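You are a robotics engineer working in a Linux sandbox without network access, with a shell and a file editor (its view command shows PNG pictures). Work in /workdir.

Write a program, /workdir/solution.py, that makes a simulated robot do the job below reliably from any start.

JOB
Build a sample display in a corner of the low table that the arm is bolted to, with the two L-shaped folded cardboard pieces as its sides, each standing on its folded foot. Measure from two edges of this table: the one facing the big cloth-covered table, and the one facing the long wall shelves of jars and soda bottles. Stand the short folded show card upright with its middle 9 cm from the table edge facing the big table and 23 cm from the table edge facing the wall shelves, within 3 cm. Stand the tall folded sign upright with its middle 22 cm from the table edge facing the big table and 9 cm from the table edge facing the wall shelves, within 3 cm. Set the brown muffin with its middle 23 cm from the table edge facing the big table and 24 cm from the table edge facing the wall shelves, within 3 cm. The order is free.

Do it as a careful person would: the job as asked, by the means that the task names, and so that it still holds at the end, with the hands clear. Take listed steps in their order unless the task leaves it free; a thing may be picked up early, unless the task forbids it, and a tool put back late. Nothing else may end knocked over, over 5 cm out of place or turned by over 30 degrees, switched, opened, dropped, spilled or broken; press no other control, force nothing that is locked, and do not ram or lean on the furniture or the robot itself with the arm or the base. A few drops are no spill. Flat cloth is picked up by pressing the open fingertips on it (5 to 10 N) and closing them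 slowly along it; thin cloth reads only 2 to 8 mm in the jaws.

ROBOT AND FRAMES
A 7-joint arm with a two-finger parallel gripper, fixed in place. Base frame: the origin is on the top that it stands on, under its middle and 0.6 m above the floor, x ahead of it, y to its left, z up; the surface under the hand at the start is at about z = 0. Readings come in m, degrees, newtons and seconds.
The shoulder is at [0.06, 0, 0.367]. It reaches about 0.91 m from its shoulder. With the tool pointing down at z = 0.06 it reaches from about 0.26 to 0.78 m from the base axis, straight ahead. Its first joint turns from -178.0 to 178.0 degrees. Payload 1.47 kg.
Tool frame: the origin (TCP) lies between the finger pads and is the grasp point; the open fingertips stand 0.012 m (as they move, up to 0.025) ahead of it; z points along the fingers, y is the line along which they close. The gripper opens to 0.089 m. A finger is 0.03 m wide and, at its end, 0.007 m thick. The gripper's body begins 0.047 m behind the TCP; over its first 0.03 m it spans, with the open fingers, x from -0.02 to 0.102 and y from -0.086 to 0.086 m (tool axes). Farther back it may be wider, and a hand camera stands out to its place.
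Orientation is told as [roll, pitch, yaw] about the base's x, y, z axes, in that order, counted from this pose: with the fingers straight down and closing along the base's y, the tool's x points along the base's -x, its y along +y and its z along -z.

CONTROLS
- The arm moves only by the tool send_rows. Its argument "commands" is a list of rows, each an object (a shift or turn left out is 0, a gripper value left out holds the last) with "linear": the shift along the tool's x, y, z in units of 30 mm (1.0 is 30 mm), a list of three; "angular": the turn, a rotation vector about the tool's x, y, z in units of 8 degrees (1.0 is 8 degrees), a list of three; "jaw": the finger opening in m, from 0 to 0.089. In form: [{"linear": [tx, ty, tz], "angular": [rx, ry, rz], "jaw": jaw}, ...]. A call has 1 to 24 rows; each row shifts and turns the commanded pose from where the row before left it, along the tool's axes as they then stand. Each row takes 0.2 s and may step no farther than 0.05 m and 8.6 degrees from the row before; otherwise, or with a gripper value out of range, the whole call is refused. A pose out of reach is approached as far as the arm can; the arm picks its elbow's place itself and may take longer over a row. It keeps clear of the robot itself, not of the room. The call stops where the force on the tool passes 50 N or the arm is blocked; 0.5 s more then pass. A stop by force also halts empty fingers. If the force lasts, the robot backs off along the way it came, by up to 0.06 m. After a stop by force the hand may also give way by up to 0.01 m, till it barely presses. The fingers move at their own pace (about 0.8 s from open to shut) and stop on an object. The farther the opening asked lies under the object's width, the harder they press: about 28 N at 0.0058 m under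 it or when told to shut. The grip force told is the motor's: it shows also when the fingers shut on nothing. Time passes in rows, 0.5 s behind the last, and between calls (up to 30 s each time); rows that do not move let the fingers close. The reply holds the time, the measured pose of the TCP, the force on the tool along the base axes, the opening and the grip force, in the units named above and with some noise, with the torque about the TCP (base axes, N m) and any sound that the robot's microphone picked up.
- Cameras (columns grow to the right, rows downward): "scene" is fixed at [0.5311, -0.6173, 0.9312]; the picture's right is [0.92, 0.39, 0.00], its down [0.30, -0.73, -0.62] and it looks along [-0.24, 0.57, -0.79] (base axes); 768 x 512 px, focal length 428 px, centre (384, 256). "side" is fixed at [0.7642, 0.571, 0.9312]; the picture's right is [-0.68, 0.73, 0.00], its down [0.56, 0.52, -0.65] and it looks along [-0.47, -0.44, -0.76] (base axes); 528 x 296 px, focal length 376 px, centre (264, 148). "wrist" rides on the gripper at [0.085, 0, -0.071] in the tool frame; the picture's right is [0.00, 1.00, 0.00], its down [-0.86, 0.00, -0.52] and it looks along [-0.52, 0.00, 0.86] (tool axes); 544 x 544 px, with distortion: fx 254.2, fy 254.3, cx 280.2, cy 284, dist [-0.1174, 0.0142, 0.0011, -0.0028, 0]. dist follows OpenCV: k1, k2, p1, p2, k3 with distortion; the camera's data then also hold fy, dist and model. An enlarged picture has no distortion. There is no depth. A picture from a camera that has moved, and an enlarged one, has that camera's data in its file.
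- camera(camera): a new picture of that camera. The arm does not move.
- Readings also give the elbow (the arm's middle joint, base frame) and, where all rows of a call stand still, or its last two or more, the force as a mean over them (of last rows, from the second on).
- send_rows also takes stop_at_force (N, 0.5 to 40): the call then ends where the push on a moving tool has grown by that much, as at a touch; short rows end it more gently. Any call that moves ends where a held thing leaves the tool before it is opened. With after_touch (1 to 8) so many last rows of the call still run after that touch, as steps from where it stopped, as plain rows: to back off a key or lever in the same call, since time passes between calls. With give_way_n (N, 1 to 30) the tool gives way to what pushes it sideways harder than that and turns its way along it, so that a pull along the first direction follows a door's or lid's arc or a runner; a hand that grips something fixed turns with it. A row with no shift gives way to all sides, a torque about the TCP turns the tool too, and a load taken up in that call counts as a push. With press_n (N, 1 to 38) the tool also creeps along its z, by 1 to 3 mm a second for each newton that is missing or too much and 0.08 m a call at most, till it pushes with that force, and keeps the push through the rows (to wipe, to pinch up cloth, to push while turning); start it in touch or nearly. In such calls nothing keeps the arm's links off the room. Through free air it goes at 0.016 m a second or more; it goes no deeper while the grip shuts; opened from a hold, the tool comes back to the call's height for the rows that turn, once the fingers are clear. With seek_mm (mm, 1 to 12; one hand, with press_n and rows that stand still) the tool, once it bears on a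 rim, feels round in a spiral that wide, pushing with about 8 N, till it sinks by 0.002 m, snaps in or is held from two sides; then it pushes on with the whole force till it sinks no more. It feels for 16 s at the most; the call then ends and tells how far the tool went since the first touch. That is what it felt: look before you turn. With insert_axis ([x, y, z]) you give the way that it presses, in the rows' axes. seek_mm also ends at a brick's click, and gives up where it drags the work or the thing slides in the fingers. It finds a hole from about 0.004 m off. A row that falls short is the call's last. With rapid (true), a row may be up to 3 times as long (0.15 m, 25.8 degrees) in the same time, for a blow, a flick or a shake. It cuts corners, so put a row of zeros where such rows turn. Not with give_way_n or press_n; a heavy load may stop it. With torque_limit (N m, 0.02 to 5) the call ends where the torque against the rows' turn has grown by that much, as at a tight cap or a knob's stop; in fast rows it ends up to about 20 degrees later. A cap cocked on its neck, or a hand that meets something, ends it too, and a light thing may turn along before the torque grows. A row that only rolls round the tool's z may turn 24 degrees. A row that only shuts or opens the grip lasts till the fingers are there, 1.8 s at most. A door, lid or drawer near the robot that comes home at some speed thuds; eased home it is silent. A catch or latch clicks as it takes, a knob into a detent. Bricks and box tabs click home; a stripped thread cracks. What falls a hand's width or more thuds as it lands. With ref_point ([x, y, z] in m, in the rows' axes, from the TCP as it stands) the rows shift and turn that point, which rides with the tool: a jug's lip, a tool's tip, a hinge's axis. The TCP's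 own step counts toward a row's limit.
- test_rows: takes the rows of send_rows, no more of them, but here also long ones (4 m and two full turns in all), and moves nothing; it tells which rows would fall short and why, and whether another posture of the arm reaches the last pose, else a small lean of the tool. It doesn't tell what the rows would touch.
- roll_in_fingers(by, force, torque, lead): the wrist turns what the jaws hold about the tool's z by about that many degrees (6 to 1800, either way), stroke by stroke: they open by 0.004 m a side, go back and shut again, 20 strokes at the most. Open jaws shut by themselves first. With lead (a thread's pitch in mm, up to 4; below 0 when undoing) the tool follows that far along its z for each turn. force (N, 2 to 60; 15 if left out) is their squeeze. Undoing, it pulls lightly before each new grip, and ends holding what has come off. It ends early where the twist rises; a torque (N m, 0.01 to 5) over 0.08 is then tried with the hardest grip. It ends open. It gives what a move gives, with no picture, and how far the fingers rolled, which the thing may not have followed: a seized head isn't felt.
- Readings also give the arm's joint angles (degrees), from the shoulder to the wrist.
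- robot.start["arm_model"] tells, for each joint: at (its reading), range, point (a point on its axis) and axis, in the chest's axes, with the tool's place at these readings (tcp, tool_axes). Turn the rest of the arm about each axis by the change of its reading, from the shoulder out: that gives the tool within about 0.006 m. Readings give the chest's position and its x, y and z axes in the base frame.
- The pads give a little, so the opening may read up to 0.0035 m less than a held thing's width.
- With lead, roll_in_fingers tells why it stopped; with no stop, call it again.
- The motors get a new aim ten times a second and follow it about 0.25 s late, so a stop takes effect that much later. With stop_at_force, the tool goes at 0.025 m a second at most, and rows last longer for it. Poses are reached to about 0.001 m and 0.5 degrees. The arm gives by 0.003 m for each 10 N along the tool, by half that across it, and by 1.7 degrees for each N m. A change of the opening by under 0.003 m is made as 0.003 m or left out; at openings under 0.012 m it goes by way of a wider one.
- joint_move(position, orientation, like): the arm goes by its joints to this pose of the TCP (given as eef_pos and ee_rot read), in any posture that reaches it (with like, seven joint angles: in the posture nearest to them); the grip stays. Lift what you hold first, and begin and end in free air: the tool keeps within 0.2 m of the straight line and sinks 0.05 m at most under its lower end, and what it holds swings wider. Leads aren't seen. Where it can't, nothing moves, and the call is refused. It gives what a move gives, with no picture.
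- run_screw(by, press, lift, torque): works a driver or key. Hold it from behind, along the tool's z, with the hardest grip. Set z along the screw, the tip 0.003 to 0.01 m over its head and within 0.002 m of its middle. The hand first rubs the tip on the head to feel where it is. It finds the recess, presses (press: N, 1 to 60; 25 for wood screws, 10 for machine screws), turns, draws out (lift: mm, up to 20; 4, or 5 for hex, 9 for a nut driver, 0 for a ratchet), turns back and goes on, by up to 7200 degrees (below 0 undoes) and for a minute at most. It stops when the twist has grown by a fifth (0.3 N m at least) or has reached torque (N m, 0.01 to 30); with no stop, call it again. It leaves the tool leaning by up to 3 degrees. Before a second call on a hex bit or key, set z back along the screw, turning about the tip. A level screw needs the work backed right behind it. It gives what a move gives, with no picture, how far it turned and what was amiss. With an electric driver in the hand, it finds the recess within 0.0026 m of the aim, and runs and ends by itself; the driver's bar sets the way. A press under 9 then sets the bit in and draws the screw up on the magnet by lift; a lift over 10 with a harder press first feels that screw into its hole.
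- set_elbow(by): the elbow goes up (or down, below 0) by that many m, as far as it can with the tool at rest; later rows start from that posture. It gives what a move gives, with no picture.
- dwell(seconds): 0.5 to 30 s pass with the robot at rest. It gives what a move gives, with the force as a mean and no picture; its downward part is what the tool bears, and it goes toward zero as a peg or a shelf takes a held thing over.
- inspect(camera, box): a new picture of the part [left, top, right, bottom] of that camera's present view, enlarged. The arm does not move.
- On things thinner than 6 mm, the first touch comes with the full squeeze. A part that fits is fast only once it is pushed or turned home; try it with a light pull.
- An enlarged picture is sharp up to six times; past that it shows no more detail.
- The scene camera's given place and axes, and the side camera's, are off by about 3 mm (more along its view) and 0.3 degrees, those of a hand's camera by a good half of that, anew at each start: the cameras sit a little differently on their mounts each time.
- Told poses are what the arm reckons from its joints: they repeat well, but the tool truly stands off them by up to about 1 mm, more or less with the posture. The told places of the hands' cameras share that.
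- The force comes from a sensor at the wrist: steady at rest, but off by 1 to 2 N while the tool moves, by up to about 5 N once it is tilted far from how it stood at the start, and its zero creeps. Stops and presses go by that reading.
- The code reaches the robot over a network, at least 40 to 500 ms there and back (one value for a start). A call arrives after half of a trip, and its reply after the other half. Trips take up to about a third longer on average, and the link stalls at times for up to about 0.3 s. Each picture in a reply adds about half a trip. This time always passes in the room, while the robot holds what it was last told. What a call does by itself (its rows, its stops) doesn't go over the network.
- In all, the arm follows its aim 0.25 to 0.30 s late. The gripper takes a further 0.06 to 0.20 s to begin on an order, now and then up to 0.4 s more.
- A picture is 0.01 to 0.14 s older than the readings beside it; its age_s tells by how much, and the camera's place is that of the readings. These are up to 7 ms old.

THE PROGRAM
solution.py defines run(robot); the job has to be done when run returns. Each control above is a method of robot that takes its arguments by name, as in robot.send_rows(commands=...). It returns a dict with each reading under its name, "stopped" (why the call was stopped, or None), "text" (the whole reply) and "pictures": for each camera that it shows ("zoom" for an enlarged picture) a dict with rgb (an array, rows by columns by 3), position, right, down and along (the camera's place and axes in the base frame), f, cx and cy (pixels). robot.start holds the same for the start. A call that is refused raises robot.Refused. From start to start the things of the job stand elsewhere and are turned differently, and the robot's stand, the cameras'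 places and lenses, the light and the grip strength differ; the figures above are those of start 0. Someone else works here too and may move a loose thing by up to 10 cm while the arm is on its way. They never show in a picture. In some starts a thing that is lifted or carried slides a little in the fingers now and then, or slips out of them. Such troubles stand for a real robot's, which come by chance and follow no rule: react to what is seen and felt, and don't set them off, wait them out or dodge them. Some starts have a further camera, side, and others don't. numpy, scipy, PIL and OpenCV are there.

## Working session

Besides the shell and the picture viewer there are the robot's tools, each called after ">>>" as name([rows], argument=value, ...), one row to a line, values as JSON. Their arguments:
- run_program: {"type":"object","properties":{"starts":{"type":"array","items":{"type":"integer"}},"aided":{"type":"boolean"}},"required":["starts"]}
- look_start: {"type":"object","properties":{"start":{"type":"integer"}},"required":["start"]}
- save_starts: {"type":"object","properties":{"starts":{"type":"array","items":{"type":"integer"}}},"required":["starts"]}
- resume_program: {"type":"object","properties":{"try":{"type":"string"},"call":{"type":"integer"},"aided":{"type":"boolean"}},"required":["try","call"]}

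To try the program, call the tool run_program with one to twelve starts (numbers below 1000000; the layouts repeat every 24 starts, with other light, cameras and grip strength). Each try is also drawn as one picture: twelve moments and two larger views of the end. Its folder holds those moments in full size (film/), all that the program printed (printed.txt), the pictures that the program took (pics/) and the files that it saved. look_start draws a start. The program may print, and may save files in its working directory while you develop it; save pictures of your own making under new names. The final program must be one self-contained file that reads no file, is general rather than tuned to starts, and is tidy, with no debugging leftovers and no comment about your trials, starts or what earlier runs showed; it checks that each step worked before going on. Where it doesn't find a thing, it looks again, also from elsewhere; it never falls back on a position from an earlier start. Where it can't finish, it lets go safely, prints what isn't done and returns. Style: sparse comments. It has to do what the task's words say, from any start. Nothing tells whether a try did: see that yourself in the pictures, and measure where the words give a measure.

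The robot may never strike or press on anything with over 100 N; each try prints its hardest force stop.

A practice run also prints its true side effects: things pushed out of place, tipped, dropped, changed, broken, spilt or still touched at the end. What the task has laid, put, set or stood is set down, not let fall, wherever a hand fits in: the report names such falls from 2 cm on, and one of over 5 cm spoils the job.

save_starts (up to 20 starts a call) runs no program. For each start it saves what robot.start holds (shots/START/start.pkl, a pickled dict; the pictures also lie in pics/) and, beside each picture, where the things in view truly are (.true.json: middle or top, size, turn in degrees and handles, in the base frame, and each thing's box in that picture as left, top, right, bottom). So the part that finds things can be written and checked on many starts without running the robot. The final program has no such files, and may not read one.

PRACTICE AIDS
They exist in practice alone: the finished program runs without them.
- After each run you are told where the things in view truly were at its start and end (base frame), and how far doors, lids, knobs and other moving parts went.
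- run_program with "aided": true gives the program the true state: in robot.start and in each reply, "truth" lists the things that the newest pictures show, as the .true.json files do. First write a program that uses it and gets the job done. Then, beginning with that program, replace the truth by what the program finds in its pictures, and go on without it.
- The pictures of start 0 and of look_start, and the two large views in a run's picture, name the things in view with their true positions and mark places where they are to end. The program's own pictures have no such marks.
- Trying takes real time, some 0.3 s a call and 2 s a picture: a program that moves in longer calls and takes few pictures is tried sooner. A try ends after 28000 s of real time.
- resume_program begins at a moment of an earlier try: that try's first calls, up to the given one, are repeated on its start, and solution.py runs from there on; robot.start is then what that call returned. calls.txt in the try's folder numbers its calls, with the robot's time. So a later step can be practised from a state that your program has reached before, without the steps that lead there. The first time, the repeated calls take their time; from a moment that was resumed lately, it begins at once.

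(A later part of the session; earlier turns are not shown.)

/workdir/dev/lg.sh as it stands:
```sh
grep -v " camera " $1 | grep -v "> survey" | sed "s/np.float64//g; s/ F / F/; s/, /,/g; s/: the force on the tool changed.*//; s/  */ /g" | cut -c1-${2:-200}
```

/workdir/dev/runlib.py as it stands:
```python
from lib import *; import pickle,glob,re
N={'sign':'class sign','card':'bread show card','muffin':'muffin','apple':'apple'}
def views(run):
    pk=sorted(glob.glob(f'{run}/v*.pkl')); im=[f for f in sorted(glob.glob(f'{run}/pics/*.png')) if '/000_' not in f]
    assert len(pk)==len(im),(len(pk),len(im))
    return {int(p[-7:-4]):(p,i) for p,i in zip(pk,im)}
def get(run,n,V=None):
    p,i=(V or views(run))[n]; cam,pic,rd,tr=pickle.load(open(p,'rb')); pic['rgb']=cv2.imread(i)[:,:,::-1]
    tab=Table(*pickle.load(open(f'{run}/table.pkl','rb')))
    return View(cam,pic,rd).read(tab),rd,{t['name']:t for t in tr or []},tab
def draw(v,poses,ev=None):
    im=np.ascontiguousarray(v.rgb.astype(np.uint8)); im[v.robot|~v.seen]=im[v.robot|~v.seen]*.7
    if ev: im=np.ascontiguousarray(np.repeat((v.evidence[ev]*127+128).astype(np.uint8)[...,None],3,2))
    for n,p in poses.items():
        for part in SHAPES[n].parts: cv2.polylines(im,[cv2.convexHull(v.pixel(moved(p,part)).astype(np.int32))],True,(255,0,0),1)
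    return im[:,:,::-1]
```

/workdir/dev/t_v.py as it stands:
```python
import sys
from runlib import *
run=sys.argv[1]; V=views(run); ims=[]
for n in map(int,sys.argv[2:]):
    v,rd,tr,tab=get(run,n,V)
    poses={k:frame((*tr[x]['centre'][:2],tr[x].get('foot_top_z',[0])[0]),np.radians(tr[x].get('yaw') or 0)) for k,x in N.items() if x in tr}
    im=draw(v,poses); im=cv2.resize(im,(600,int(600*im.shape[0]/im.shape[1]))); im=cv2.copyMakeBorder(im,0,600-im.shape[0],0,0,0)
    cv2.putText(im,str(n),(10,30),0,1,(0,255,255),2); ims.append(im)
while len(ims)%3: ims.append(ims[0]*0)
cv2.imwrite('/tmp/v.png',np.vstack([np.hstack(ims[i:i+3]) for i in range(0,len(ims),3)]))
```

```bash
cd /workdir/dev && sh lg.sh ../runs/012_start2/log.txt | tail -150; cat z_inject.py; python3 t_v.py ../runs/012_start2 29 32 35
```

```text
79 dwell 0 t 121.2 [0.139,0.308,0.28] [-10.1,0.0,-88.2] F[-0.11,-0.14,0.11] w 0.0544 g 0.0 q [61,-24,8,148,14,61,-31] 
 > sight ('sign',[0.0,0.0015,-0.0112],[0.124,0.308,-88.711],([0.121,0.307,0.153],-90.0,0,[0.0,0.307]))
81 send_ 1 0.016 t 122.9 [0.139,0.308,0.28] [-10.1,0.0,-88.2] F[-0.1,-0.1,0.09] w 0.0163 g 0.1 q [61,-24,8,148,14,61,-31] 
82 send_ 1 0.0 t 124.2 [0.139,0.308,0.28] [-10.2,0.0,-88.2] F[-0.31,0.01,0.12] w 0.0029 g 21.2 q [61,-24,8,148,14,61,-31] 
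83 send_ 4 t 125.7 [0.14,0.308,0.295] [-10.0,0.0,-88.2] F[-0.1,0.2,-1.2] w 0.0029 g 20.9 q [61,-25,8,146,14,64,-31] 
84 dwell 0 t 127.3 [0.14,0.308,0.295] [-10.0,0.0,-88.2] F[-0.13,0.21,-1.25] w 0.0029 g 21.0 q [61,-25,8,146,14,64,-31] 
 > seen_offset ((0.0),[0.124,0.307,0.016],([0.125,0.307,0.169],-88.0,0,[0.015,0.322]))
 INJECT sign
86 send_ 12 t 131.1 [0.252,0.352,0.295] [-10.4,0.0,-88.8] F[-0.8,-0.1,0.1] w 0.0029 g 16.3 q [54,-7,3,129,10,64,-39] 
87 dwell 0 t 132.8 [0.252,0.352,0.295] [-10.3,0.0,-88.7] F[-0.61,-0.18,0.07] w 0.0029 g 15.9 q [54,-7,3,129,10,64,-39] 
 > seen_offset (0.0312,[0.236,0.351,0.016],([0.234,0.316,0.154],-89.0,1,[0.0,0.307]))
89 send_ 15 2.5 t 134.4 [0.252,0.352,0.295] [-10.3,-0.1,-88.7] F[-0.6,-0.3,0.5] w 0.0029 g 16.1 q [54,-7,3,129,10,64,-39] stopped in row 3
 EXTRA {'stopped in row 3': "the force on the tool changed by as much as was asked; the commanded pose now lies on the row's line,as far along as the tool got"}
90 dwell 0 t 136.1 [0.252,0.352,0.295] [-10.3,-0.1,-88.7] F[-0.59,-0.35,0.25] w 0.0029 g 16.0 q [54,-7,3,129,10,64,-39] 
91 send_ 1 0.055 t 137.6 [0.252,0.351,0.295] [-10.1,0.0,-88.7] F[-0.21,-0.18,-0.09] w 0.0552 g 0.1 q [54,-7,3,129,10,64,-39] 
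92 send_ 7 t 139.8 [0.264,0.352,0.364] [-10.1,0.0,-88.7] F[-0.1,-0.3,0.0] w 0.0552 g 0.1 q [53,-9,2,120,9,75,-39] 
93 send_ 7 t 141.9 [0.263,0.352,0.48] [-10.1,0.0,-88.7] F[0.0,-0.1,-0.3] w 0.0547 g 0.0 q [52,-8,3,100,8,94,-36] 
94 joint 0 t 143.5 [0.098,0.419,0.5] [0.1,-0.1,-95.0] F[0.1,-0.4,-0.4] w 0.0547 g 0.1 q [82,-10,2,99,0,91,0] 
96 joint 0 t 145.9 [0.312,0.336,0.5] [0.0,0.3,-127.2] F[0.2,-0.1,-0.1] w 0.0547 g 0.1 q [55,-10,-1,99,0,90,1] 
98 joint 0 t 147.7 [0.452,0.15,0.5] [-0.3,0.0,-159.2] F[-0.1,0.0,-0.2] w 0.0547 g 0.1 q [26,-10,-4,99,0,91,1] 
102 joint 0 t 156.1 [0.262,0.316,0.48] [-10.0,-0.1,-89.0] F[-0.2,-0.4,-0.4] w 0.0552 g 0.1 q [56,-14,-4,106,7,95,-38] 
103 test {'stopped': None,'text': 'every row is in reach','every row is in reach': '','pictures': {}}
 > next_move ('sign',(0.5),'tilt',0,[[0.23,0.32,-1.56],[0.49,0.36,-1.58]])
104 send_ 1 0.055 t 157.9 [0.262,0.317,0.48] [-9.9,-0.1,-89.0] F[-0.03,-0.34,-0.19] w 0.0547 g 0.2 q [56,-14,-4,106,7,94,-38] 
107 send_ 7 t 160.7 [0.261,0.316,0.36] [-9.9,-0.2,-89.0] F[0.0,0.0,-0.1] w 0.0552 g 0.0 q [56,-14,-2,126,7,75,-40] 
108 send_ 4 t 162.2 [0.261,0.316,0.348] [-10.0,-0.2,-89.0] F[0.1,0.0,0.0] w 0.0547 g 0.1 q [56,-14,-2,127,8,73,-40] 
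 > sight ('sign',[-0.0008,0.0007,0.0225],[0.233,0.317,-87.851],([0.232,0.317,0.153],-89.0,0,[0.0,0.307]))
110 send_ 4 t 164.0 [0.26,0.317,0.348] [-9.9,-0.1,-88.0] F[0.3,-0.3,0.0] w 0.0547 g 0.2 q [56,-14,-2,127,7,73,-41] 
111 send_ 17 5 t 168.1 [0.249,0.317,0.28] [-10.0,-0.2,-88.0] F[0.0,0.0,0.1] w 0.0547 g 0.1 q [56,-11,-1,136,9,61,-42] 
112 dwell 0 t 169.8 [0.249,0.317,0.28] [-9.9,-0.1,-88.0] F[0.04,-0.01,-0.04] w 0.0547 g 0.2 q [56,-11,-1,136,9,61,-42] 
 > sight ('sign',[-0.0008,0.0015,-0.045],[0.233,0.318,-90.43],([0.232,0.317,0.153],-89.0,0,[0.0,0.307]))
114 send_ 1 0.016 t 171.7 [0.249,0.317,0.28] [-9.9,-0.1,-88.0] F[0.03,-0.01,-0.05] w 0.016 g 0.1 q [56,-11,-1,136,9,61,-42] 
115 send_ 1 0.0 t 173.0 [0.249,0.317,0.28] [-10.0,-0.2,-88.0] F[-0.06,-0.15,0.09] w 0.0029 g 21.4 q [56,-11,-1,136,9,62,-42] 
116 send_ 4 t 174.4 [0.249,0.317,0.295] [-9.9,-0.1,-88.0] F[-0.2,0.1,-1.1] w 0.0029 g 21.2 q [56,-12,-1,135,8,64,-41] 
117 dwell 0 t 176.1 [0.249,0.317,0.295] [-9.9,-0.1,-88.0] F[-0.09,0.1,-1.09] w 0.0029 g 21.3 q [56,-12,-1,135,8,64,-41] 
 > seen_offset (-0.0012,[0.234,0.316,0.015],([0.234,0.317,0.169],-88.0,0,[0.015,0.322]))
119 send_ 12 t 179.7 [0.382,0.341,0.295] [-9.9,-0.2,-89.0] F[0.1,-0.4,-1.1] w 0.0029 g 21.2 q [49,7,-6,112,8,68,-51] 
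120 dwell 0 t 181.4 [0.382,0.341,0.295] [-9.9,-0.2,-89.0] F[0.02,-0.25,-1.22] w 0.0029 g 21.2 q [49,7,-6,112,8,68,-51] 
 > seen_offset (-0.0012,[0.367,0.34,0.016],([0.368,0.34,0.169],-89.0,0,[0.015,0.323]))
122 send_ 11 t 184.6 [0.507,0.362,0.295] [-10.0,-0.2,-90.0] F[-0.3,0.0,-1.5] w 0.0029 g 21.2 q [44,29,-10,82,11,78,-58] 
123 dwell 0 t 186.3 [0.507,0.362,0.295] [-10.0,-0.2,-90.0] F[-0.12,0.04,-1.42] w 0.0029 g 21.5 q [45,29,-10,82,11,78,-58] 
 > seen_offset (-0.0012,[0.492,0.361,0.016],([0.493,0.361,0.169],-90.0,0,[0.016,0.323]))
125 send_ 15 2.5 t 189.7 [0.507,0.362,0.28] [-10.0,-0.2,-90.0] F[0.2,0.0,0.0] w 0.0029 g 21.7 q [44,30,-10,84,11,76,-58] stopped in row 12
 EXTRA {'stopped in row 12': "the force on the tool changed by as much as was asked; the commanded pose now lies on the row's line,as far along as the tool got"}
126 dwell 0 t 191.4 [0.508,0.362,0.28] [-10.0,-0.2,-90.0] F[0.13,0.11,-0.24] w 0.0029 g 21.0 q [44,30,-10,84,11,76,-58] 
127 send_ 1 0.055 t 192.7 [0.507,0.362,0.28] [-9.9,-0.2,-90.5] F[-0.1,0.01,-0.29] w 0.0552 g 0.0 q [44,29,-10,84,11,75,-58] 
128 send_ 7 t 194.8 [0.519,0.361,0.348] [-10.0,-0.2,-90.5] F[-0.2,0.3,-0.1] w 0.0552 g 0.1 q [42,30,-10,71,10,87,-57] 
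129 send_ 8 t 197.1 [0.436,0.297,0.48] [-9.9,-0.2,-90.4] F[0.1,-0.4,-0.3] w 0.0552 g 0.0 q [43,9,-9,80,7,100,-55] 
130 joint 0 t 199.0 [0.453,0.149,0.5] [-0.1,-0.1,-159.4] F[-0.2,0.1,-0.3] w 0.0552 g 0.1 q [21,-10,0,99,0,91,0] 
132 joint 0 t 200.8 [0.313,0.335,0.5] [0.1,-0.2,-127.1] F[-0.2,0.2,-0.6] w 0.0552 g 0.0 q [54,-10,-1,99,0,91,0] 
134 joint 0 t 203.3 [0.098,0.418,0.5] [0.1,-0.1,-95.2] F[-0.2,-0.1,-0.2] w 0.0552 g 0.1 q [82,-10,3,99,0,91,0] 
138 joint 0 t 210.5 [0.182,0.463,0.48] [-0.1,0.0,-109.8] F[0.1,-0.2,0.0] w 0.0552 g 0.1 q [76,1,0,90,0,88,5] 
139 test {'stopped': None,'text': 'every row is in reach','every row is in reach': '','pictures': {}}
 > next_move ('muffin',(0.1),'tilt',0,[[0.2,0.52,4.36],[0.34,0.35,4.01]])
140 send_ 1 0.084 t 212.7 [0.183,0.464,0.48] [-0.1,0.0,-109.8] F[0.1,-0.08,-0.1] w 0.0845 g 0.1 q [76,1,0,90,0,88,5] 
143 send_ 7 t 215.5 [0.197,0.516,0.36] [-0.1,0.0,-109.8] F[0.2,0.0,-0.3] w 0.0845 g 0.1 q [74,11,1,98,0,71,5] 
145 send_ 13 t 219.2 [0.197,0.516,0.101] [-0.1,0.0,-109.8] F[-0.2,-0.2,-0.4] w 0.0845 g 0.1 q [75,32,0,113,0,34,5] 
 > sight ('muffin',[0.0,0.0008,0.0],[0.197,0.517,0.0],([0.194,0.517,0.026],None,None,None))
147 send_ 4 t 221.0 [0.197,0.516,0.101] [-0.1,0.0,-109.8] F[-0.2,-0.2,-0.3] w 0.0845 g 0.0 q [75,32,0,113,0,34,5] 
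148 send_ 17 5 t 225.1 [0.197,0.517,0.031] [-0.1,0.0,-109.8] F[0.1,0.1,-0.2] w 0.0845 g 0.1 q [74,42,1,111,-1,27,6] 
149 dwell 0 t 226.8 [0.197,0.517,0.031] [-0.1,0.0,-109.8] F[0.05,0.05,-0.3] w 0.0845 g 0.1 q [74,42,1,111,-1,27,6] 
 > sight ('muffin',[-0.0008,-0.0038,0.0],[0.196,0.513,0.0],([0.193,0.517,0.026],None,None,None))
151 send_ 1 0.063 t 228.4 [0.197,0.517,0.031] [-0.1,0.0,-109.8] F[0.06,0.06,-0.26] w 0.0632 g 0.1 q [74,42,1,111,-1,27,6] 
152 send_ 1 0.0598 t 229.8 [0.197,0.517,0.031] [-0.1,0.0,-109.8] F[0.07,0.06,-0.27] w 0.0592 g 0.0 q [74,42,1,111,-1,27,6] 
153 send_ 1 0.0566 t 231.2 [0.197,0.517,0.031] [-0.1,0.0,-109.8] F[0.06,0.08,-0.25] w 0.0563 g 0.1 q [74,42,1,111,-1,27,6] 
154 send_ 1 0.053399999999999996 t 232.6 [0.196,0.517,0.031] [-0.1,0.0,-109.8] F[-0.02,0.13,-0.19] w 0.0531 g 0.3 q [74,42,1,111,-1,27,6] 
155 send_ 1 0.050199999999999995 t 234.0 [0.197,0.516,0.032] [-0.2,0.0,-109.8] F[-0.17,0.22,0.06] w 0.0499 g 1.0 q [74,42,1,111,-1,27,5] 
156 send_ 1 0.04699999999999999 t 235.1 [0.197,0.516,0.032] [-0.2,0.0,-109.8] F[-0.23,0.26,0.26] w 0.0464 g 0.2 q [74,42,1,111,-1,27,5] 
157 send_ 1 0.04379999999999999 t 236.2 [0.197,0.516,0.032] [-0.2,0.1,-109.8] F[-0.31,0.28,0.37] w 0.044 g 1.7 q [74,42,1,111,-1,27,5] 
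158 send_ 4 t 237.6 [0.197,0.516,0.046] [-0.2,0.0,-109.8] F[0.0,0.2,-0.8] w 0.044 g 1.2 q [74,40,1,112,-1,28,5] 
159 dwell 0 t 239.3 [0.197,0.516,0.046] [-0.2,0.0,-109.8] F[0.05,0.11,-0.88] w 0.044 g 1.2 q [74,40,1,112,-1,28,5] 
 > seen_offset ((0.0),[0.197,0.516,0.015],([0.196,0.515,0.039],None,None,None))
161 send_ 11 t 242.5 [0.272,0.431,0.047] [0.1,0.1,-120.7] F[0.0,0.0,-0.8] w 0.044 g 1.1 q [65,33,-1,125,2,22,3] 
162 dwell 0 t 244.2 [0.272,0.431,0.046] [0.1,0.1,-120.7] F[0.02,0.01,-0.77] w 0.044 g 0.9 q [65,33,-1,125,2,22,3] 
 > seen_offset (-0.0012,[0.272,0.431,0.016],([0.271,0.43,0.039],None,None,None))
164 send_ 10 t 247.3 [0.342,0.352,0.046] [0.1,0.0,-130.0] F[-0.1,0.1,-0.8] w 0.044 g 1.3 q [55,30,-3,131,4,19,-2] 
165 dwell 0 t 249.0 [0.342,0.353,0.046] [0.1,0.0,-130.0] F[-0.16,0.11,-0.78] w 0.044 g 1.6 q [55,30,-3,131,4,19,-2] 
 > seen_offset ((0.0),[0.342,0.353,0.015],([0.34,0.352,0.039],None,None,None))
167 send_ 12 2.5 t 252.4 [0.341,0.353,0.03] [0.1,0.0,-130.0] F[0.2,0.2,1.1] w 0.044 g 1.5 q [54,33,-2,130,4,16,-2] 
168 send_ 1 0.084 t 253.7 [0.342,0.353,0.03] [0.0,0.0,-130.3] F[0.34,-0.07,0.28] w 0.084 g 0.0 q [54,33,-2,130,4,16,-2] 
169 send_ 7 t 255.8 [0.341,0.353,0.099] [0.1,0.0,-130.3] F[-0.3,0.0,0.0] w 0.084 g 0.0 q [57,22,-5,133,4,26,-1] 
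170 send_ 14 t 259.3 [0.342,0.352,0.48] [0.1,0.0,-130.3] F[0.0,0.0,-0.5] w 0.084 g 0.0 q [54,-4,-3,97,0,88,2] 
171 joint 0 t 261.6 [0.452,0.15,0.5] [-0.2,0.1,-159.0] F[-0.1,0.0,0.0] w 0.084 g 0.1 q [22,-10,0,99,0,91,0] 
173 joint 0 t 264.2 [0.314,0.334,0.5] [-0.1,0.1,-127.1] F[0.0,0.0,-0.2] w 0.084 g 0.1 q [49,-10,3,99,1,91,-1] 
175 joint 0 t 266.0 [0.097,0.418,0.5] [0.2,-0.1,-95.0] F[0.2,0.4,-0.6] w 0.084 g 0.1 q [81,-10,3,99,0,91,0] 
179 joint 0 t 274.4 [0.404,0.021,0.48] [10.0,0.2,-75.7] F[-0.1,0.0,-0.2] w 0.084 g 0.1 q [17,-34,-10,124,-4,79,-96] 
180 test {'stopped': None,'text': 'every row is in reach','every row is in reach': '','pictures': {}}
 > next_move ('card',(1.8),'tilt',0,[[0.41,0.02,1.82],[0.23,0.28,1.56],[0.23,0.36,1.56],[0.23,0.4,1.3],[0.33,0.5,-0.01],[0.35,0.49,-0.0]])
181 send_ 1 0.055 t 275.9 [0.404,0.021,0.48] [10.0,0.2,-75.7] F[-0.13,0.07,-0.27] w 0.0547 g 0.0 q [17,-34,-10,124,-4,79,-96] 
184 send_ 7 t 278.6 [0.403,0.02,0.36] [10.0,0.3,-75.8] F[0.1,-0.2,-0.2] w 0.0547 g 0.1 q [16,-35,-12,145,-6,60,-96] 
186 send_ 8 t 281.2 [0.404,0.02,0.24] [10.0,0.2,-75.7] F[-0.1,-0.1,-0.1] w 0.0547 g 0.0 q [16,-24,-15,158,-7,36,-97] 
 > sight ('card',[0.0007,0.0015,-0.0225],[0.413,0.023,103.008],([0.412,0.023,0.099],105.0,0,[0.0,0.198]))
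188 send_ 4 t 283.1 [0.405,0.022,0.24] [10.0,0.2,-76.9] F[0.0,0.1,0.0] w 0.0547 g 0.0 q [16,-24,-14,158,-7,36,-95] 
189 send_ 18 5 t 287.4 [0.416,0.025,0.172] [10.0,0.2,-76.9] F[-0.2,-0.3,0.0] w 0.0547 g 0.2 q [20,-9,-17,160,-2,19,-99] 
190 dwell 0 t 289.0 [0.416,0.025,0.172] [10.0,0.2,-76.9] F[-0.25,-0.26,-0.06] w 0.0547 g 0.0 q [20,-9,-17,160,-2,19,-99] 
 > sight ('card',[-0.0015,0.0,0.0225],[0.411,0.023,104.297],([0.412,0.023,0.099],105.0,0,[0.0,0.198]))
192 send_ 1 0.016 t 290.9 [0.416,0.025,0.172] [10.0,0.2,-76.9] F[-0.28,-0.27,-0.04] w 0.016 g 0.0 q [20,-9,-17,160,-2,19,-99] 
193 send_ 1 0.0 t 292.2 [0.416,0.025,0.172] [10.0,0.3,-76.9] F[-0.12,0.05,0.08] w 0.0029 g 21.1 q [20,-9,-17,160,-2,19,-99] 
194 send_ 4 t 293.7 [0.417,0.025,0.187] [10.0,0.2,-76.9] F[-0.3,0.1,-1.2] w 0.0029 g 21.2 q [19,-12,-17,159,-4,23,-98] 
195 dwell 0 t 295.3 [0.417,0.025,0.187] [10.0,0.2,-76.9] F[-0.34,0.1,-1.3] w 0.0029 g 21.0 q [19,-12,-17,159,-4,23,-98] 
 > seen_offset (0.0025,[0.413,0.025,0.015],([0.412,0.024,0.114],103.0,0,[0.015,0.214]))
 INJECT card
197 send_ 12 t 299.4 [0.343,0.131,0.186] [10.2,0.0,-82.6] F[-0.3,-0.2,-0.3] w 0.0 g 19.7 q [23,-22,3,168,-5,24,-67] 
198 dwell 0 t 301.0 [0.343,0.131,0.186] [10.2,0.0,-82.6] F[-0.25,-0.21,-0.3] w 0.0 g 19.3 q [23,-22,3,168,-5,24,-67] 
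 > seen_offset (None,[0.34,0.13,0.015],([0.384,0.05,0.099],118.0,0,[0.0,0.198]))
200 send_ 7 t 303.5 [0.33,0.13,0.256] [10.2,0.0,-82.6] F[0.0,0.2,-0.3] w 0.0 g 19.2 q [26,-37,2,164,-3,43,-68] 
201 send_ 10 t 306.2 [0.34,0.134,0.48] [10.2,0.0,-82.6] F[-0.4,-0.3,-0.5] w 0.0 g 18.9 q [25,-40,2,129,-2,82,-70] 
202 joint 0 t 308.4 [0.453,0.15,0.5] [-0.2,-0.2,-159.0] F[0.0,-0.1,-0.4] w 0.0 g 19.4 q [20,-9,1,99,0,91,0] 
204 joint 0 t 311.0 [0.314,0.335,0.5] [-0.1,0.0,-127.0] F[-0.2,-0.1,-0.2] w 0.0 g 19.6 q [53,-10,0,99,0,91,0] 
206 joint 0 t 312.9 [0.097,0.418,0.5] [0.1,-0.2,-95.1] F[-0.4,-0.1,-0.4] w 0.0 g 18.9 q [82,-10,3,99,0,91,0] 
210 joint 0 t 320.9 [0.376,0.044,0.48] [-10.2,0.2,117.5] F[0.2,-0.3,-0.2] w 0.0 g 19.6 q [4,-38,1,128,4,81,67] 
211 test {'stopped': None,'text': 'every row is in reach','every row is in reach': '','pictures': {}}
 > next_move ('card',(1.8),'tilt',0,[[0.38,0.05,2.05],[0.22,0.27,4.67],[0.22,0.41,4.67],[0.22,0.43,4.93],[0.28,0.49,5.71],[0.35,0.49,6.28]])
212 send_ 1 0.055 t 322.7 [0.376,0.044,0.48] [-10.2,0.2,117.5] F[0.02,-0.24,-0.15] w 0.0547 g 0.0 q [4,-38,1,128,4,81,67] 
215 send_ 7 t 325.5 [0.375,0.044,0.36] [-10.2,0.2,117.5] F[-0.3,-0.1,-0.2] w 0.0547 g 0.0 q [4,-40,1,148,5,62,65] 
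217 send_ 8 t 328.1 [0.375,0.043,0.24] [-9.9,0.0,117.5] F[0.3,-0.1,-0.3] w 0.0547 g 0.1 q [4,-30,2,163,7,38,63] 
 > sight ('card',[0.0015,0.0008,0.0225],[0.385,0.048,118.711],([0.384,0.05,0.099],118.0,0,[0.0,0.198]))
219 send_ 4 t 329.9 [0.377,0.044,0.24] [-9.9,0.0,118.5] F[0.0,-0.2,-0.2] w 0.0547 g 0.1 q [5,-29,2,162,7,38,62] 
220 send_ 18 5 t 334.2 [0.388,0.05,0.172] [-9.9,0.0,118.5] F[0.1,-0.2,-0.1] w 0.0547 g 0.0 q [7,-14,2,164,11,20,60] 
221 dwell 0 t 335.9 [0.388,0.05,0.172] [-9.9,0.0,118.5] F[0.07,-0.13,-0.1] w 0.0547 g 0.1 q [7,-14,2,164,11,20,60] 
 > sight ('card',[0.0,-0.0008,-0.0225],[0.385,0.047,117.422],([0.384,0.05,0.099],118.0,0,[0.0,0.198]))
223 send_ 1 0.016 t 337.8 [0.388,0.05,0.172] [-9.9,0.0,118.5] F[0.07,-0.13,-0.12] w 0.016 g 0.0 q [7,-14,2,164,11,20,60] 
224 send_ 1 0.0 t 339.0 [0.388,0.05,0.172] [-9.9,0.0,118.5] F[-0.03,-0.01,-0.06] w 0.0029 g 21.4 q [7,-14,2,164,11,20,60] 
225 send_ 4 t 340.5 [0.388,0.05,0.187] [-10.0,0.0,118.5] F[-0.2,0.1,-1.1] w 0.0029 g 21.3 q [6,-17,2,164,10,24,61] 
226 dwell 0 t 342.2 [0.388,0.05,0.187] [-9.9,0.0,118.5] F[-0.23,0.07,-1.05] w 0.0029 g 20.9 q [6,-17,2,164,10,24,61] 
 > seen_offset (-0.0012,[0.384,0.048,0.016],([0.383,0.049,0.114],119.0,0,[0.015,0.213]))
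228 send_ 15 t 346.2 [0.32,0.142,0.187] [-10.0,0.0,179.5] F[0.2,-0.4,-1.0] w 0.0029 g 21.3 q [30,-22,-6,166,12,32,14] 
229 dwell 0 t 347.9 [0.32,0.142,0.187] [-10.0,0.0,179.4] F[0.27,-0.35,-1.12] w 0.0029 g 20.7 q [30,-22,-6,166,12,32,14] 
 > seen_offset ((0.0),[0.32,0.138,0.015],([0.318,0.139,0.11],179.0,0,[0.011,0.209]))
231 send_ 15 t 352.0 [0.252,0.229,0.188] [-9.8,0.1,-119.7] F[-0.1,-0.2,-0.8] w 0.0029 g 21.0 q [50,-17,-5,160,12,40,-25] 
232 dwell 0 t 353.6 [0.252,0.229,0.188] [-9.8,0.1,-119.7] F[-0.03,-0.11,-0.86] w 0.0029 g 20.8 q [50,-17,-5,160,12,40,-25] 
 > seen_offset ((0.0),[0.256,0.227,0.016],([0.254,0.226,0.11],-120.0,0,[0.011,0.21]))
234 send_ 13 t 357.4 [0.221,0.344,0.187] [-10.0,0.1,-91.9] F[0.0,0.0,-1.0] w 0.0029 g 21.6 q [60,0,2,142,13,43,-37] 
235 dwell 0 t 359.1 [0.221,0.344,0.187] [-10.0,0.1,-91.9] F[-0.06,-0.07,-1.02] w 0.0029 g 20.9 q [60,0,2,142,13,43,-37] 
 > seen_offset ((0.0),[0.225,0.344,0.016],([0.224,0.343,0.11],-92.0,0,[0.011,0.21]))
237 send_ 14 t 363.0 [0.25,0.452,0.187] [-10.2,0.0,-57.4] F[-0.2,0.1,-1.1] w 0.0029 g 21.2 q [61,20,4,114,5,55,-60] 
238 dwell 0 t 364.6 [0.249,0.452,0.187] [-10.2,0.0,-57.4] F[-0.08,-0.01,-1.0] w 0.0029 g 20.6 q [61,20,4,114,5,55,-60] 
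 > seen_offset ((0.0),[0.252,0.454,0.016],([0.253,0.453,0.11],-57.0,0,[0.011,0.209]))
240 send_ 15 t 368.7 [0.352,0.488,0.188] [-9.9,0.2,-0.3] F[-0.6,0.2,0.0] w 0.0029 g 21.4 q [53,35,10,91,-11,64,-112] 
241 dwell 0 t 370.4 [0.352,0.488,0.187] [-9.9,0.2,-0.3] F[-0.52,0.04,-0.03] w 0.0029 g 20.9 q [53,35,10,92,-11,64,-112] 
 > seen_offset (-0.0175,[0.352,0.492,0.016],([0.338,0.49,0.099],0.0,0,[0.0,0.198]))
243 send_ 15 2.5 t 372.1 [0.352,0.488,0.187] [-9.9,0.1,-0.3] F[-0.1,0.1,0.3] w 0.0029 g 21.3 q [53,35,10,91,-11,64,-112] stopped in row 3
 EXTRA {'stopped in row 3': "the force on the tool changed by as much as was asked; the commanded pose now lies on the row's line,as far along as the tool got"}
244 dwell 0 t 373.7 [0.352,0.488,0.187] [-9.9,0.1,-0.3] F[-0.18,0.03,0.2] w 0.0029 g 21.4 q [53,35,10,91,-11,64,-112] 
245 send_ 1 0.055 t 375.2 [0.352,0.488,0.187] [-9.9,0.2,-0.3] F[-0.14,-0.03,0.01] w 0.0552 g 0.0 q [53,35,10,91,-11,64,-112] 
246 send_ 7 t 377.3 [0.353,0.5,0.256] [-9.9,0.1,-0.3] F[-0.2,0.3,0.1] w 0.0552 g 0.0 q [53,32,11,83,-11,74,-113] 
247 send_ 11 t 380.2 [0.302,0.415,0.48] [-9.9,0.1,-0.3] F[-0.2,0.0,-0.1] w 0.0552 g 0.0 q [50,10,14,78,-7,101,-116] 
248 joint 0 t 383.3 [0.097,0.418,0.5] [0.2,-0.1,-95.0] F[0.1,0.1,0.0] w 0.0552 g 0.1 q [82,-10,3,99,0,91,0] 
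250 joint 0 t 385.8 [0.312,0.336,0.5] [0.1,-0.2,-127.2] F[0.0,0.2,0.1] w 0.0552 g 0.1 q [56,-9,-2,99,0,91,1] 
252 joint 0 t 387.6 [0.452,0.15,0.5] [-0.1,-0.2,-159.0] F[0.1,0.6,-0.3] w 0.0552 g 0.0 q [22,-10,-1,99,0,91,0] 

_carry = Job.carry; _done = set()
def _carry2(self, move):
    arm = self.arm; call = arm._call; count = [0]
    def call2(control, **k):
        c = k.get('commands')
        if control == 'send_rows' and len(c) > 8 and 'stop_at_force' not in k and move.name not in _done:
            _done.add(move.name); w = arm.reading['gripper_width']
            c[1]['jaw'] = 0.07 if move.name == 'muffin' else 0.0062
            c[-1]['jaw'] = w if move.name == 'muffin' else 0.0
            _log('   INJECT', move.name)
        return call(control, **k)
    arm._call = call2
    try: _carry(self, move)
    finally:
        arm._call = call
Job.carry = _carry2
```

```bash
cd /workdir/dev && sh lg.sh ../runs/012_start2/log.txt | head -90 | cut -c1-220; cat t_v.py
```

```text
1 send_ 7 t 2.1 [0.356,0.158,0.384] [0.0,0.0,0.0] F[-0.2,0.1,0.2] w 0.0888 g 0.0 q [59,-31,-24,134,-13,76,-139] 
2 send_ 6 t 4.0 [0.356,0.158,0.48] [0.0,0.0,0.0] F[-0.2,0.1,0.0] w 0.0888 g 0.0 q [59,-29,-22,117,-11,91,-140] 
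3 joint 0 t 7.7 [0.453,0.148,0.5] [0.1,0.1,-159.3] F[-0.1,0.2,0.1] w 0.0888 g 0.1 q [25,-10,-4,99,-1,91,1] 
5 joint 0 t 10.3 [0.316,0.333,0.5] [0.0,0.0,-127.3] F[-0.1,0.2,-0.5] w 0.0888 g 0.0 q [51,-10,1,99,0,91,0] 
7 joint 0 t 12.0 [0.099,0.418,0.5] [0.3,-0.2,-95.1] F[0.0,-0.2,0.2] w 0.0888 g 0.1 q [81,-10,3,99,0,91,0] 
11 joint 0 t 20.1 [0.298,0.199,0.48] [-0.2,-23.8,-180.0] F[-0.1,0.2,0.0] w 0.0888 g 0.0 q [52,-16,-18,106,9,108,36] 
12 test {'stopped': None,'text': 'every row is in reach','every row is in reach': '','pictures': {}}
 > next_move ('muffin',(3.6),'tilt',-24,[[0.2,0.14,3.14],[0.34,0.35,3.31]])
13 send_ 1 0.084 t 22.1 [0.298,0.199,0.48] [-0.2,-23.8,-180.0] F[-0.03,0.16,0.04] w 0.084 g 0.0 q [52,-16,-18,106,9,108,36] 
16 send_ 7 t 24.9 [0.244,0.153,0.36] [-0.1,-24.0,-180.0] F[0.0,0.4,0.2] w 0.084 g 0.1 q [50,-31,-18,138,5,91,35] 
18 send_ 13 t 28.7 [0.23,0.142,0.099] [-0.1,-24.1,-179.9] F[0.1,0.1,-0.2] w 0.084 g 0.0 q [53,2,-22,161,21,40,13] 
 > sight ('muffin',[0.0023,-0.0023,0.0],[0.204,0.14,0.0],([0.202,0.142,0.025],51.0,0,[0.0,0.05]))
20 send_ 4 t 30.5 [0.232,0.14,0.099] [-0.1,-24.1,-179.9] F[0.0,0.2,-0.2] w 0.084 g 0.1 q [53,2,-22,160,20,40,13] 
21 send_ 17 5 t 34.6 [0.204,0.14,0.035] [-0.1,-24.1,-179.9] F[0.0,0.3,0.2] w 0.084 g 0.0 q [51,18,-11,161,43,28,-3] 
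22 dwell 0 t 36.3 [0.204,0.14,0.035] [-0.1,-24.1,-179.9] F[0.02,0.38,0.2] w 0.084 g 0.1 q [51,18,-11,161,43,28,-3] 
 > sight ('muffin',[0.0015,0.0,0.0],[0.206,0.14,0.0],([0.202,0.142,0.025],51.0,0,[0.0,0.05]))
24 send_ 1 0.063 t 38.0 [0.204,0.14,0.035] [-0.1,-24.1,-179.9] F[-0.01,0.37,0.17] w 0.0627 g 0.0 q [51,18,-11,161,43,28,-3] 
25 send_ 1 0.0598 t 39.4 [0.204,0.14,0.035] [-0.1,-24.1,-179.9] F[-0.01,0.35,0.16] w 0.06 g 0.0 q [51,18,-11,161,43,28,-3] 
26 send_ 1 0.0566 t 41.5 [0.204,0.14,0.036] [-1.5,-24.0,-180.0] F[-0.04,0.17,0.35] w 0.0552 g 2.5 q [50,17,-11,161,45,28,-6] 
27 send_ 4 t 43.0 [0.204,0.14,0.05] [-1.3,-24.1,-179.9] F[0.1,-0.1,-1.2] w 0.0547 g 1.4 q [52,13,-13,163,40,30,-1] 
28 dwell 0 t 44.7 [0.204,0.14,0.05] [-1.1,-24.4,-179.9] F[-0.14,-0.03,-0.64] w 0.0547 g 1.4 q [52,13,-14,162,40,30,-1] 
 > seen_offset (0.0012,[0.204,0.14,0.015],([0.2,0.14,0.036],None,None,None))
 INJECT muffin
30 send_ 11 t 50.1 [0.273,0.246,0.05] [0.0,-24.7,-174.9] F[0.4,0.1,-0.1] w 0.0552 g 3.6 q [57,25,-14,138,33,42,9] 
31 dwell 0 t 51.8 [0.273,0.246,0.05] [0.1,-24.7,-175.1] F[0.11,0.1,-0.22] w 0.056 g 4.3 q [57,26,-14,138,32,42,10] 
 > seen_offset (0.0038,[0.272,0.246,0.015],([0.264,0.242,0.04],None,None,None))
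33 send_ 11 t 55.6 [0.341,0.353,0.051] [-0.5,-24.0,-170.2] F[-0.3,0.3,-0.7] w 0.0592 g 7.4 q [58,40,-13,111,29,54,15] 
34 dwell 0 t 57.2 [0.342,0.353,0.05] [-0.3,-23.7,-169.9] F[-0.22,0.22,-0.59] w 0.0608 g 5.7 q [58,40,-13,111,28,53,15] 
 > seen_offset (0.0188,[0.342,0.353,0.015],([0.357,0.35,0.059],None,None,None))
36 send_ 12 2.5 t 58.6 [0.341,0.353,0.05] [0.2,-22.7,-170.0] F[0.3,0.4,-1.0] w 0.0477 g 4.2 q [59,39,-14,112,28,52,16] stopped in row 1
 EXTRA {'stopped in row 1': "the force on the tool changed by as much as was asked; the commanded pose now lies on the row's line,as far along as the tool got"}
37 dwell 0 t 60.2 [0.342,0.353,0.051] [0.8,-23.5,-169.1] F[-0.31,0.15,-0.57] w 0.0595 g 4.3 q [59,40,-14,110,27,54,15] 
38 send_ 12 2.5 t 63.3 [0.34,0.351,0.033] [-0.1,-25.5,-170.1] F[-1.3,0.3,-1.1] w 0.0608 g 5.3 q [57,43,-12,109,29,54,14] 
39 send_ 1 0.084 t 64.6 [0.341,0.352,0.034] [-0.4,-24.8,-170.1] F[-0.35,0.03,0.5] w 0.0851 g 0.2 q [57,42,-12,110,29,53,14] 
40 send_ 7 t 66.7 [0.371,0.356,0.097] [-0.1,-24.8,-170.1] F[-0.3,0.2,-0.8] w 0.084 g 0.1 q [56,37,-14,105,25,62,17] 
41 send_ 14 t 70.2 [0.379,0.356,0.48] [-0.3,-25.1,-170.3] F[-0.2,-0.7,-0.6] w 0.0832 g 0.0 q [52,23,-16,62,20,118,31] 
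42 joint 0 t 71.9 [0.452,0.15,0.5] [-0.2,0.0,-159.1] F[-0.3,0.3,-1.0] w 0.0832 g 0.1 q [23,-10,-2,99,0,91,0] 
44 joint 0 t 73.8 [0.312,0.336,0.5] [0.1,-0.2,-126.8] F[-0.4,0.8,-1.5] w 0.0835 g 0.2 q [53,-9,0,98,0,91,0] 
46 joint 0 t 75.6 [0.096,0.418,0.499] [-0.1,0.0,-94.9] F[0.5,-0.1,-1.3] w 0.0832 g 0.2 q [82,-10,3,99,1,91,-1] 
50 joint 0 t 81.7 [-0.038,0.367,0.52] [0.0,0.4,-75.4] F[0.0,0.2,-1.9] w 0.0832 g 0.1 q [101,-17,3,102,1,94,0] 
52 joint 0 t 84.3 [0.233,0.448,0.48] [0.0,0.4,-111.0] F[0.3,0.1,-0.9] w 0.0832 g 0.0 q [72,1,-3,91,0,88,0] 
54 joint 0 t 86.0 [0.443,0.287,0.48] [-0.3,0.0,-143.1] F[-0.3,-0.3,-0.1] w 0.0835 g 0.0 q [53,1,-17,90,1,88,0] 
56 joint 0 t 89.1 [0.44,0.007,0.519] [0.1,0.1,-179.1] F[0.0,0.1,0.2] w 0.0835 g 0.0 q [1,-16,0,102,0,94,0] 
60 joint 0 t 95.8 [0.355,0.056,0.549] [-0.1,0.1,-169.1] F[-0.1,-0.1,-0.1] w 0.0835 g 0.1 q [10,-29,0,107,0,102,0] 
62 joint 0 t 97.5 [0.28,0.205,0.549] [0.2,0.0,-136.8] F[0.2,0.0,-0.1] w 0.0835 g 0.1 q [43,-29,0,107,0,102,0] 
64 joint 0 t 99.3 [0.166,0.344,0.55] [0.2,-0.1,-107.0] F[-0.1,-0.2,0.0] w 0.0835 g 0.0 q [70,-18,2,98,0,100,-1] 
69 joint 0 t 107.9 [0.15,0.307,0.48] [-9.9,-0.2,-90.1] F[0.0,0.1,0.0] w 0.0835 g 0.0 q [60,-26,4,116,11,94,-25] 
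70 test {'stopped': None,'text': 'every row is in reach','every row is in reach': '','pictures': {}}
 > next_move ('sign',(0.5),'tilt',0,[[0.12,0.31,-1.57],[0.14,0.35,-1.57],[0.49,0.36,-1.58]])
71 send_ 1 0.055 t 109.4 [0.15,0.308,0.48] [-10.1,0.0,-90.0] F[0.08,-0.08,-0.06] w 0.0544 g 0.1 q [60,-26,4,117,11,94,-25] 
74 send_ 7 t 112.1 [0.15,0.307,0.36] [-10.1,0.0,-90.0] F[0.3,0.0,-0.1] w 0.0544 g 0.0 q [60,-28,6,137,12,75,-28] 
75 send_ 4 t 113.6 [0.15,0.307,0.348] [-10.1,0.0,-90.0] F[0.1,0.0,-0.2] w 0.0544 g 0.0 q [60,-27,6,139,12,73,-29] 
 > sight ('sign',[0.0008,0.0,0.0337],[0.124,0.307,-88.066],([0.121,0.307,0.153],-90.0,0,[0.0,0.307]))
77 send_ 4 t 115.5 [0.152,0.308,0.348] [-10.1,0.0,-88.2] F[-0.2,-0.3,0.0] w 0.0544 g 0.1 q [60,-27,6,138,12,73,-30] 
78 send_ 17 5 t 119.5 [0.139,0.308,0.28] [-10.1,0.0,-88.2] F[0.0,-0.1,0.1] w 0.0544 g 0.1 q [61,-24,8,148,14,61,-31] 
79 dwell 0 t 121.2 [0.139,0.308,0.28] [-10.1,0.0,-88.2] F[-0.11,-0.14,0.11] w 0.0544 g 0.0 q [61,-24,8,148,14,61,-31] 
 > sight ('sign',[0.0,0.0015,-0.0112],[0.124,0.308,-88.711],([0.121,0.307,0.153],-90.0,0,[0.0,0.307]))
81 send_ 1 0.016 t 122.9 [0.139,0.308,0.28] [-10.1,0.0,-88.2] F[-0.1,-0.1,0.09] w 0.0163 g 0.1 q [61,-24,8,148,14,61,-31] 
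82 send_ 1 0.0 t 124.2 [0.139,0.308,0.28] [-10.2,0.0,-88.2] F[-0.31,0.01,0.12] w 0.0029 g 21.2 q [61,-24,8,148,14,61,-31] 
83 send_ 4 t 125.7 [0.14,0.308,0.295] [-10.0,0.0,-88.2] F[-0.1,0.2,-1.2] w 0.0029 g 20.9 q [61,-25,8,146,14,64,-31] 
84 dwell 0 t 127.3 [0.14,0.308,0.295] [-10.0,0.0,-88.2] F[-0.13,0.21,-1.25] w 0.0029 g 21.0 q [61,-25,8,146,14,64,-31] 
 > seen_offset ((0.0),[0.124,0.307,0.016],([0.125,0.307,0.169],-88.0,0,[0.015,0.322]))
 INJECT sign
86 send_ 12 t 131.1 [0.252,0.352,0.295] [-10.4,0.0,-88.8] F[-0.8,-0.1,0.1] w 0.0029 g 16.3 q [54,-7,3,129,10,64,-39] 
87 dwell 0 t 132.8 [0.252,0.352,0.295] [-10.3,0.0,-88.7] F[-0.61,-0.18,0.07] w 0.0029 g 15.9 q [54,-7,3,129,10,64,-39] 
 > seen_offset (0.0312,[0.236,0.351,0.016],([0.234,0.316,0.154],-89.0,1,[0.0,0.307]))
89 send_ 15 2.5 t 134.4 [0.252,0.352,0.295] [-10.3,-0.1,-88.7] F[-0.6,-0.3,0.5] w 0.0029 g 16.1 q [54,-7,3,129,10,64,-39] stopped in row 3
 EXTRA {'stopped in row 3': "the force on the tool changed by as much as was asked; the commanded pose now lies on the row's line,as far along as the tool got"}
90 dwell 0 t 136.1 [0.252,0.352,0.295] [-10.3,-0.1,-88.7] F[-0.59,-0.35,0.25] w 0.0029 g 16.0 q [54,-7,3,129,10,64,-39] 
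91 send_ 1 0.055 t 137.6 [0.252,0.351,0.295] [-10.1,0.0,-88.7] F[-0.21,-0.18,-0.09] w 0.0552 g 0.1 q [54,-7,3,129,10,64,-39] 
92 send_ 7 t 139.8 [0.264,0.352,0.364] [-10.1,0.0,-88.7] F[-0.1,-0.3,0.0] w 0.0552 g 0.1 q [53,-9,2,120,9,75,-39] 
93 send_ 7 t 141.9 [0.263,0.352,0.48] [-10.1,0.0,-88.7] F[0.0,-0.1,-0.3] w 0.0547 g 0.0 q [52,-8,3,100,8,94,-36] 
94 joint 0 t 143.5 [0.098,0.419,0.5] [0.1,-0.1,-95.0] F[0.1,-0.4,-0.4] w 0.0547 g 0.1 q [82,-10,2,99,0,91,0] 
96 joint 0 t 145.9 [0.312,0.336,0.5] [0.0,0.3,-127.2] F[0.2,-0.1,-0.1] w 0.0547 g 0.1 q [55,-10,-1,99,0,90,1] 
98 joint 0 t 147.7 [0.452,0.15,0.5] [-0.3,0.0,-159.2] F[-0.1,0.0,-0.2] w 0.0547 g 0.1 q [26,-10,-4,99,0,91,1] 
102 joint 0 t 156.1 [0.262,0.316,0.48] [-10.0,-0.1,-89.0] F[-0.2,-0.4,-0.4] w 0.0552 g 0.1 q [56,-14,-4,106,7,95,-38] 
103 test {'stopped': None,'text': 'every row is in reach','every row is in reach': '','pictures': {}}
 > next_move ('sign',(0.5),'tilt',0,[[0.23,0.32,-1.56],[0.49,0.36,-1.58]])
104 send_ 1 0.055 t 157.9 [0.262,0.317,0.48] [-9.9,-0.1,-89.0] F[-0.03,-0.34,-0.19] w 0.0547 g 0.2 q [56,-14,-4,106,7,94,-38] 
107 send_ 7 t 160.7 [0.261,0.316,0.36] [-9.9,-0.2,-89.0] F[0.0,0.0,-0.1] w 0.0552 g 0.0 q [56,-14,-2,126,7,75,-40] 
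108 send_ 4 t 162.2 [0.261,0.316,0.348] [-10.0,-0.2,-89.0] F[0.1,0.0,0.0] w 0.0547 g 0.1 q [56,-14,-2,127,8,73,-40] 
 > sight ('sign',[-0.0008,0.0007,0.0225],[0.233,0.317,-87.851],([0.232,0.317,0.153],-89.0,0,[0.0,0.307]))
110 send_ 4 t 164.0 [0.26,0.317,0.348] [-9.9,-0.1,-88.0] F[0.3,-0.3,0.0] w 0.0547 g 0.2 q [56,-14,-2,127,7,73,-41] 
111 send_ 17 5 t 168.1 [0.249,0.317,0.28] [-10.0,-0.2,-88.0] F[0.0,0.0,0.1] w 0.0547 g 0.1 q [56,-11,-1,136,9,61,-42] 
112 dwell 0 t 169.8 [0.249,0.317,0.28] [-9.9,-0.1,-88.0] F[0.04,-0.01,-0.04] w 0.0547 g 0.2 q [56,-11,-1,136,9,61,-42] 
 > sight ('sign',[-0.0008,0.0015,-0.045],[0.233,0.318,-90.43],([0.232,0.317,0.153],-89.0,0,[0.0,0.307]))
114 send_ 1 0.016 t 171.7 [0.249,0.317,0.28] [-9.9,-0.1,-88.0] F[0.03,-0.01,-0.05] w 0.016 g 0.1 q [56,-11,-1,136,9,61,-42] 
115 send_ 1 0.0 t 173.0 [0.249,0.317,0.28] [-10.0,-0.2,-88.0] F[-0.06,-0.15,0.09] w 0.0029 g 21.4 q [56,-11,-1,136,9,62,-42] 
116 send_ 4 t 174.4 [0.249,0.317,0.295] [-9.9,-0.1,-88.0] F[-0.2,0.1,-1.1] w 0.0029 g 21.2 q [56,-12,-1,135,8,64,-41] 
117 dwell 0 t 176.1 [0.249,0.317,0.295] [-9.9,-0.1,-88.0] F[-0.09,0.1,-1.09] w 0.0029 g 21.3 q [56,-12,-1,135,8,64,-41] 
import sys
from runlib import *
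run=sys.argv[1]; V=views(run); ims=[]
for n in map(int,sys.argv[2:]):
    v,rd,tr,tab=get(run,n,V)
    poses={k:frame((*tr[x]['centre'][:2],tr[x].get('foot_top_z',[0])[0]),np.radians(tr[x].get('yaw') or 0)) for k,x in N.items() if x in tr}
    im=draw(v,poses); im=cv2.resize(im,(600,int(600*im.shape[0]/im.shape[1]))); im=cv2.copyMakeBorder(im,0,600-im.shape[0],0,0,0)
    cv2.putText(im,str(n),(10,30),0,1,(0,255,255),2); ims.append(im)
while len(ims)%3: ims.append(ims[0]*0)
cv2.imwrite('/tmp/v.png',np.vstack([np.hstack(ims[i:i+3]) for i in range(0,len(ims),3)]))
```

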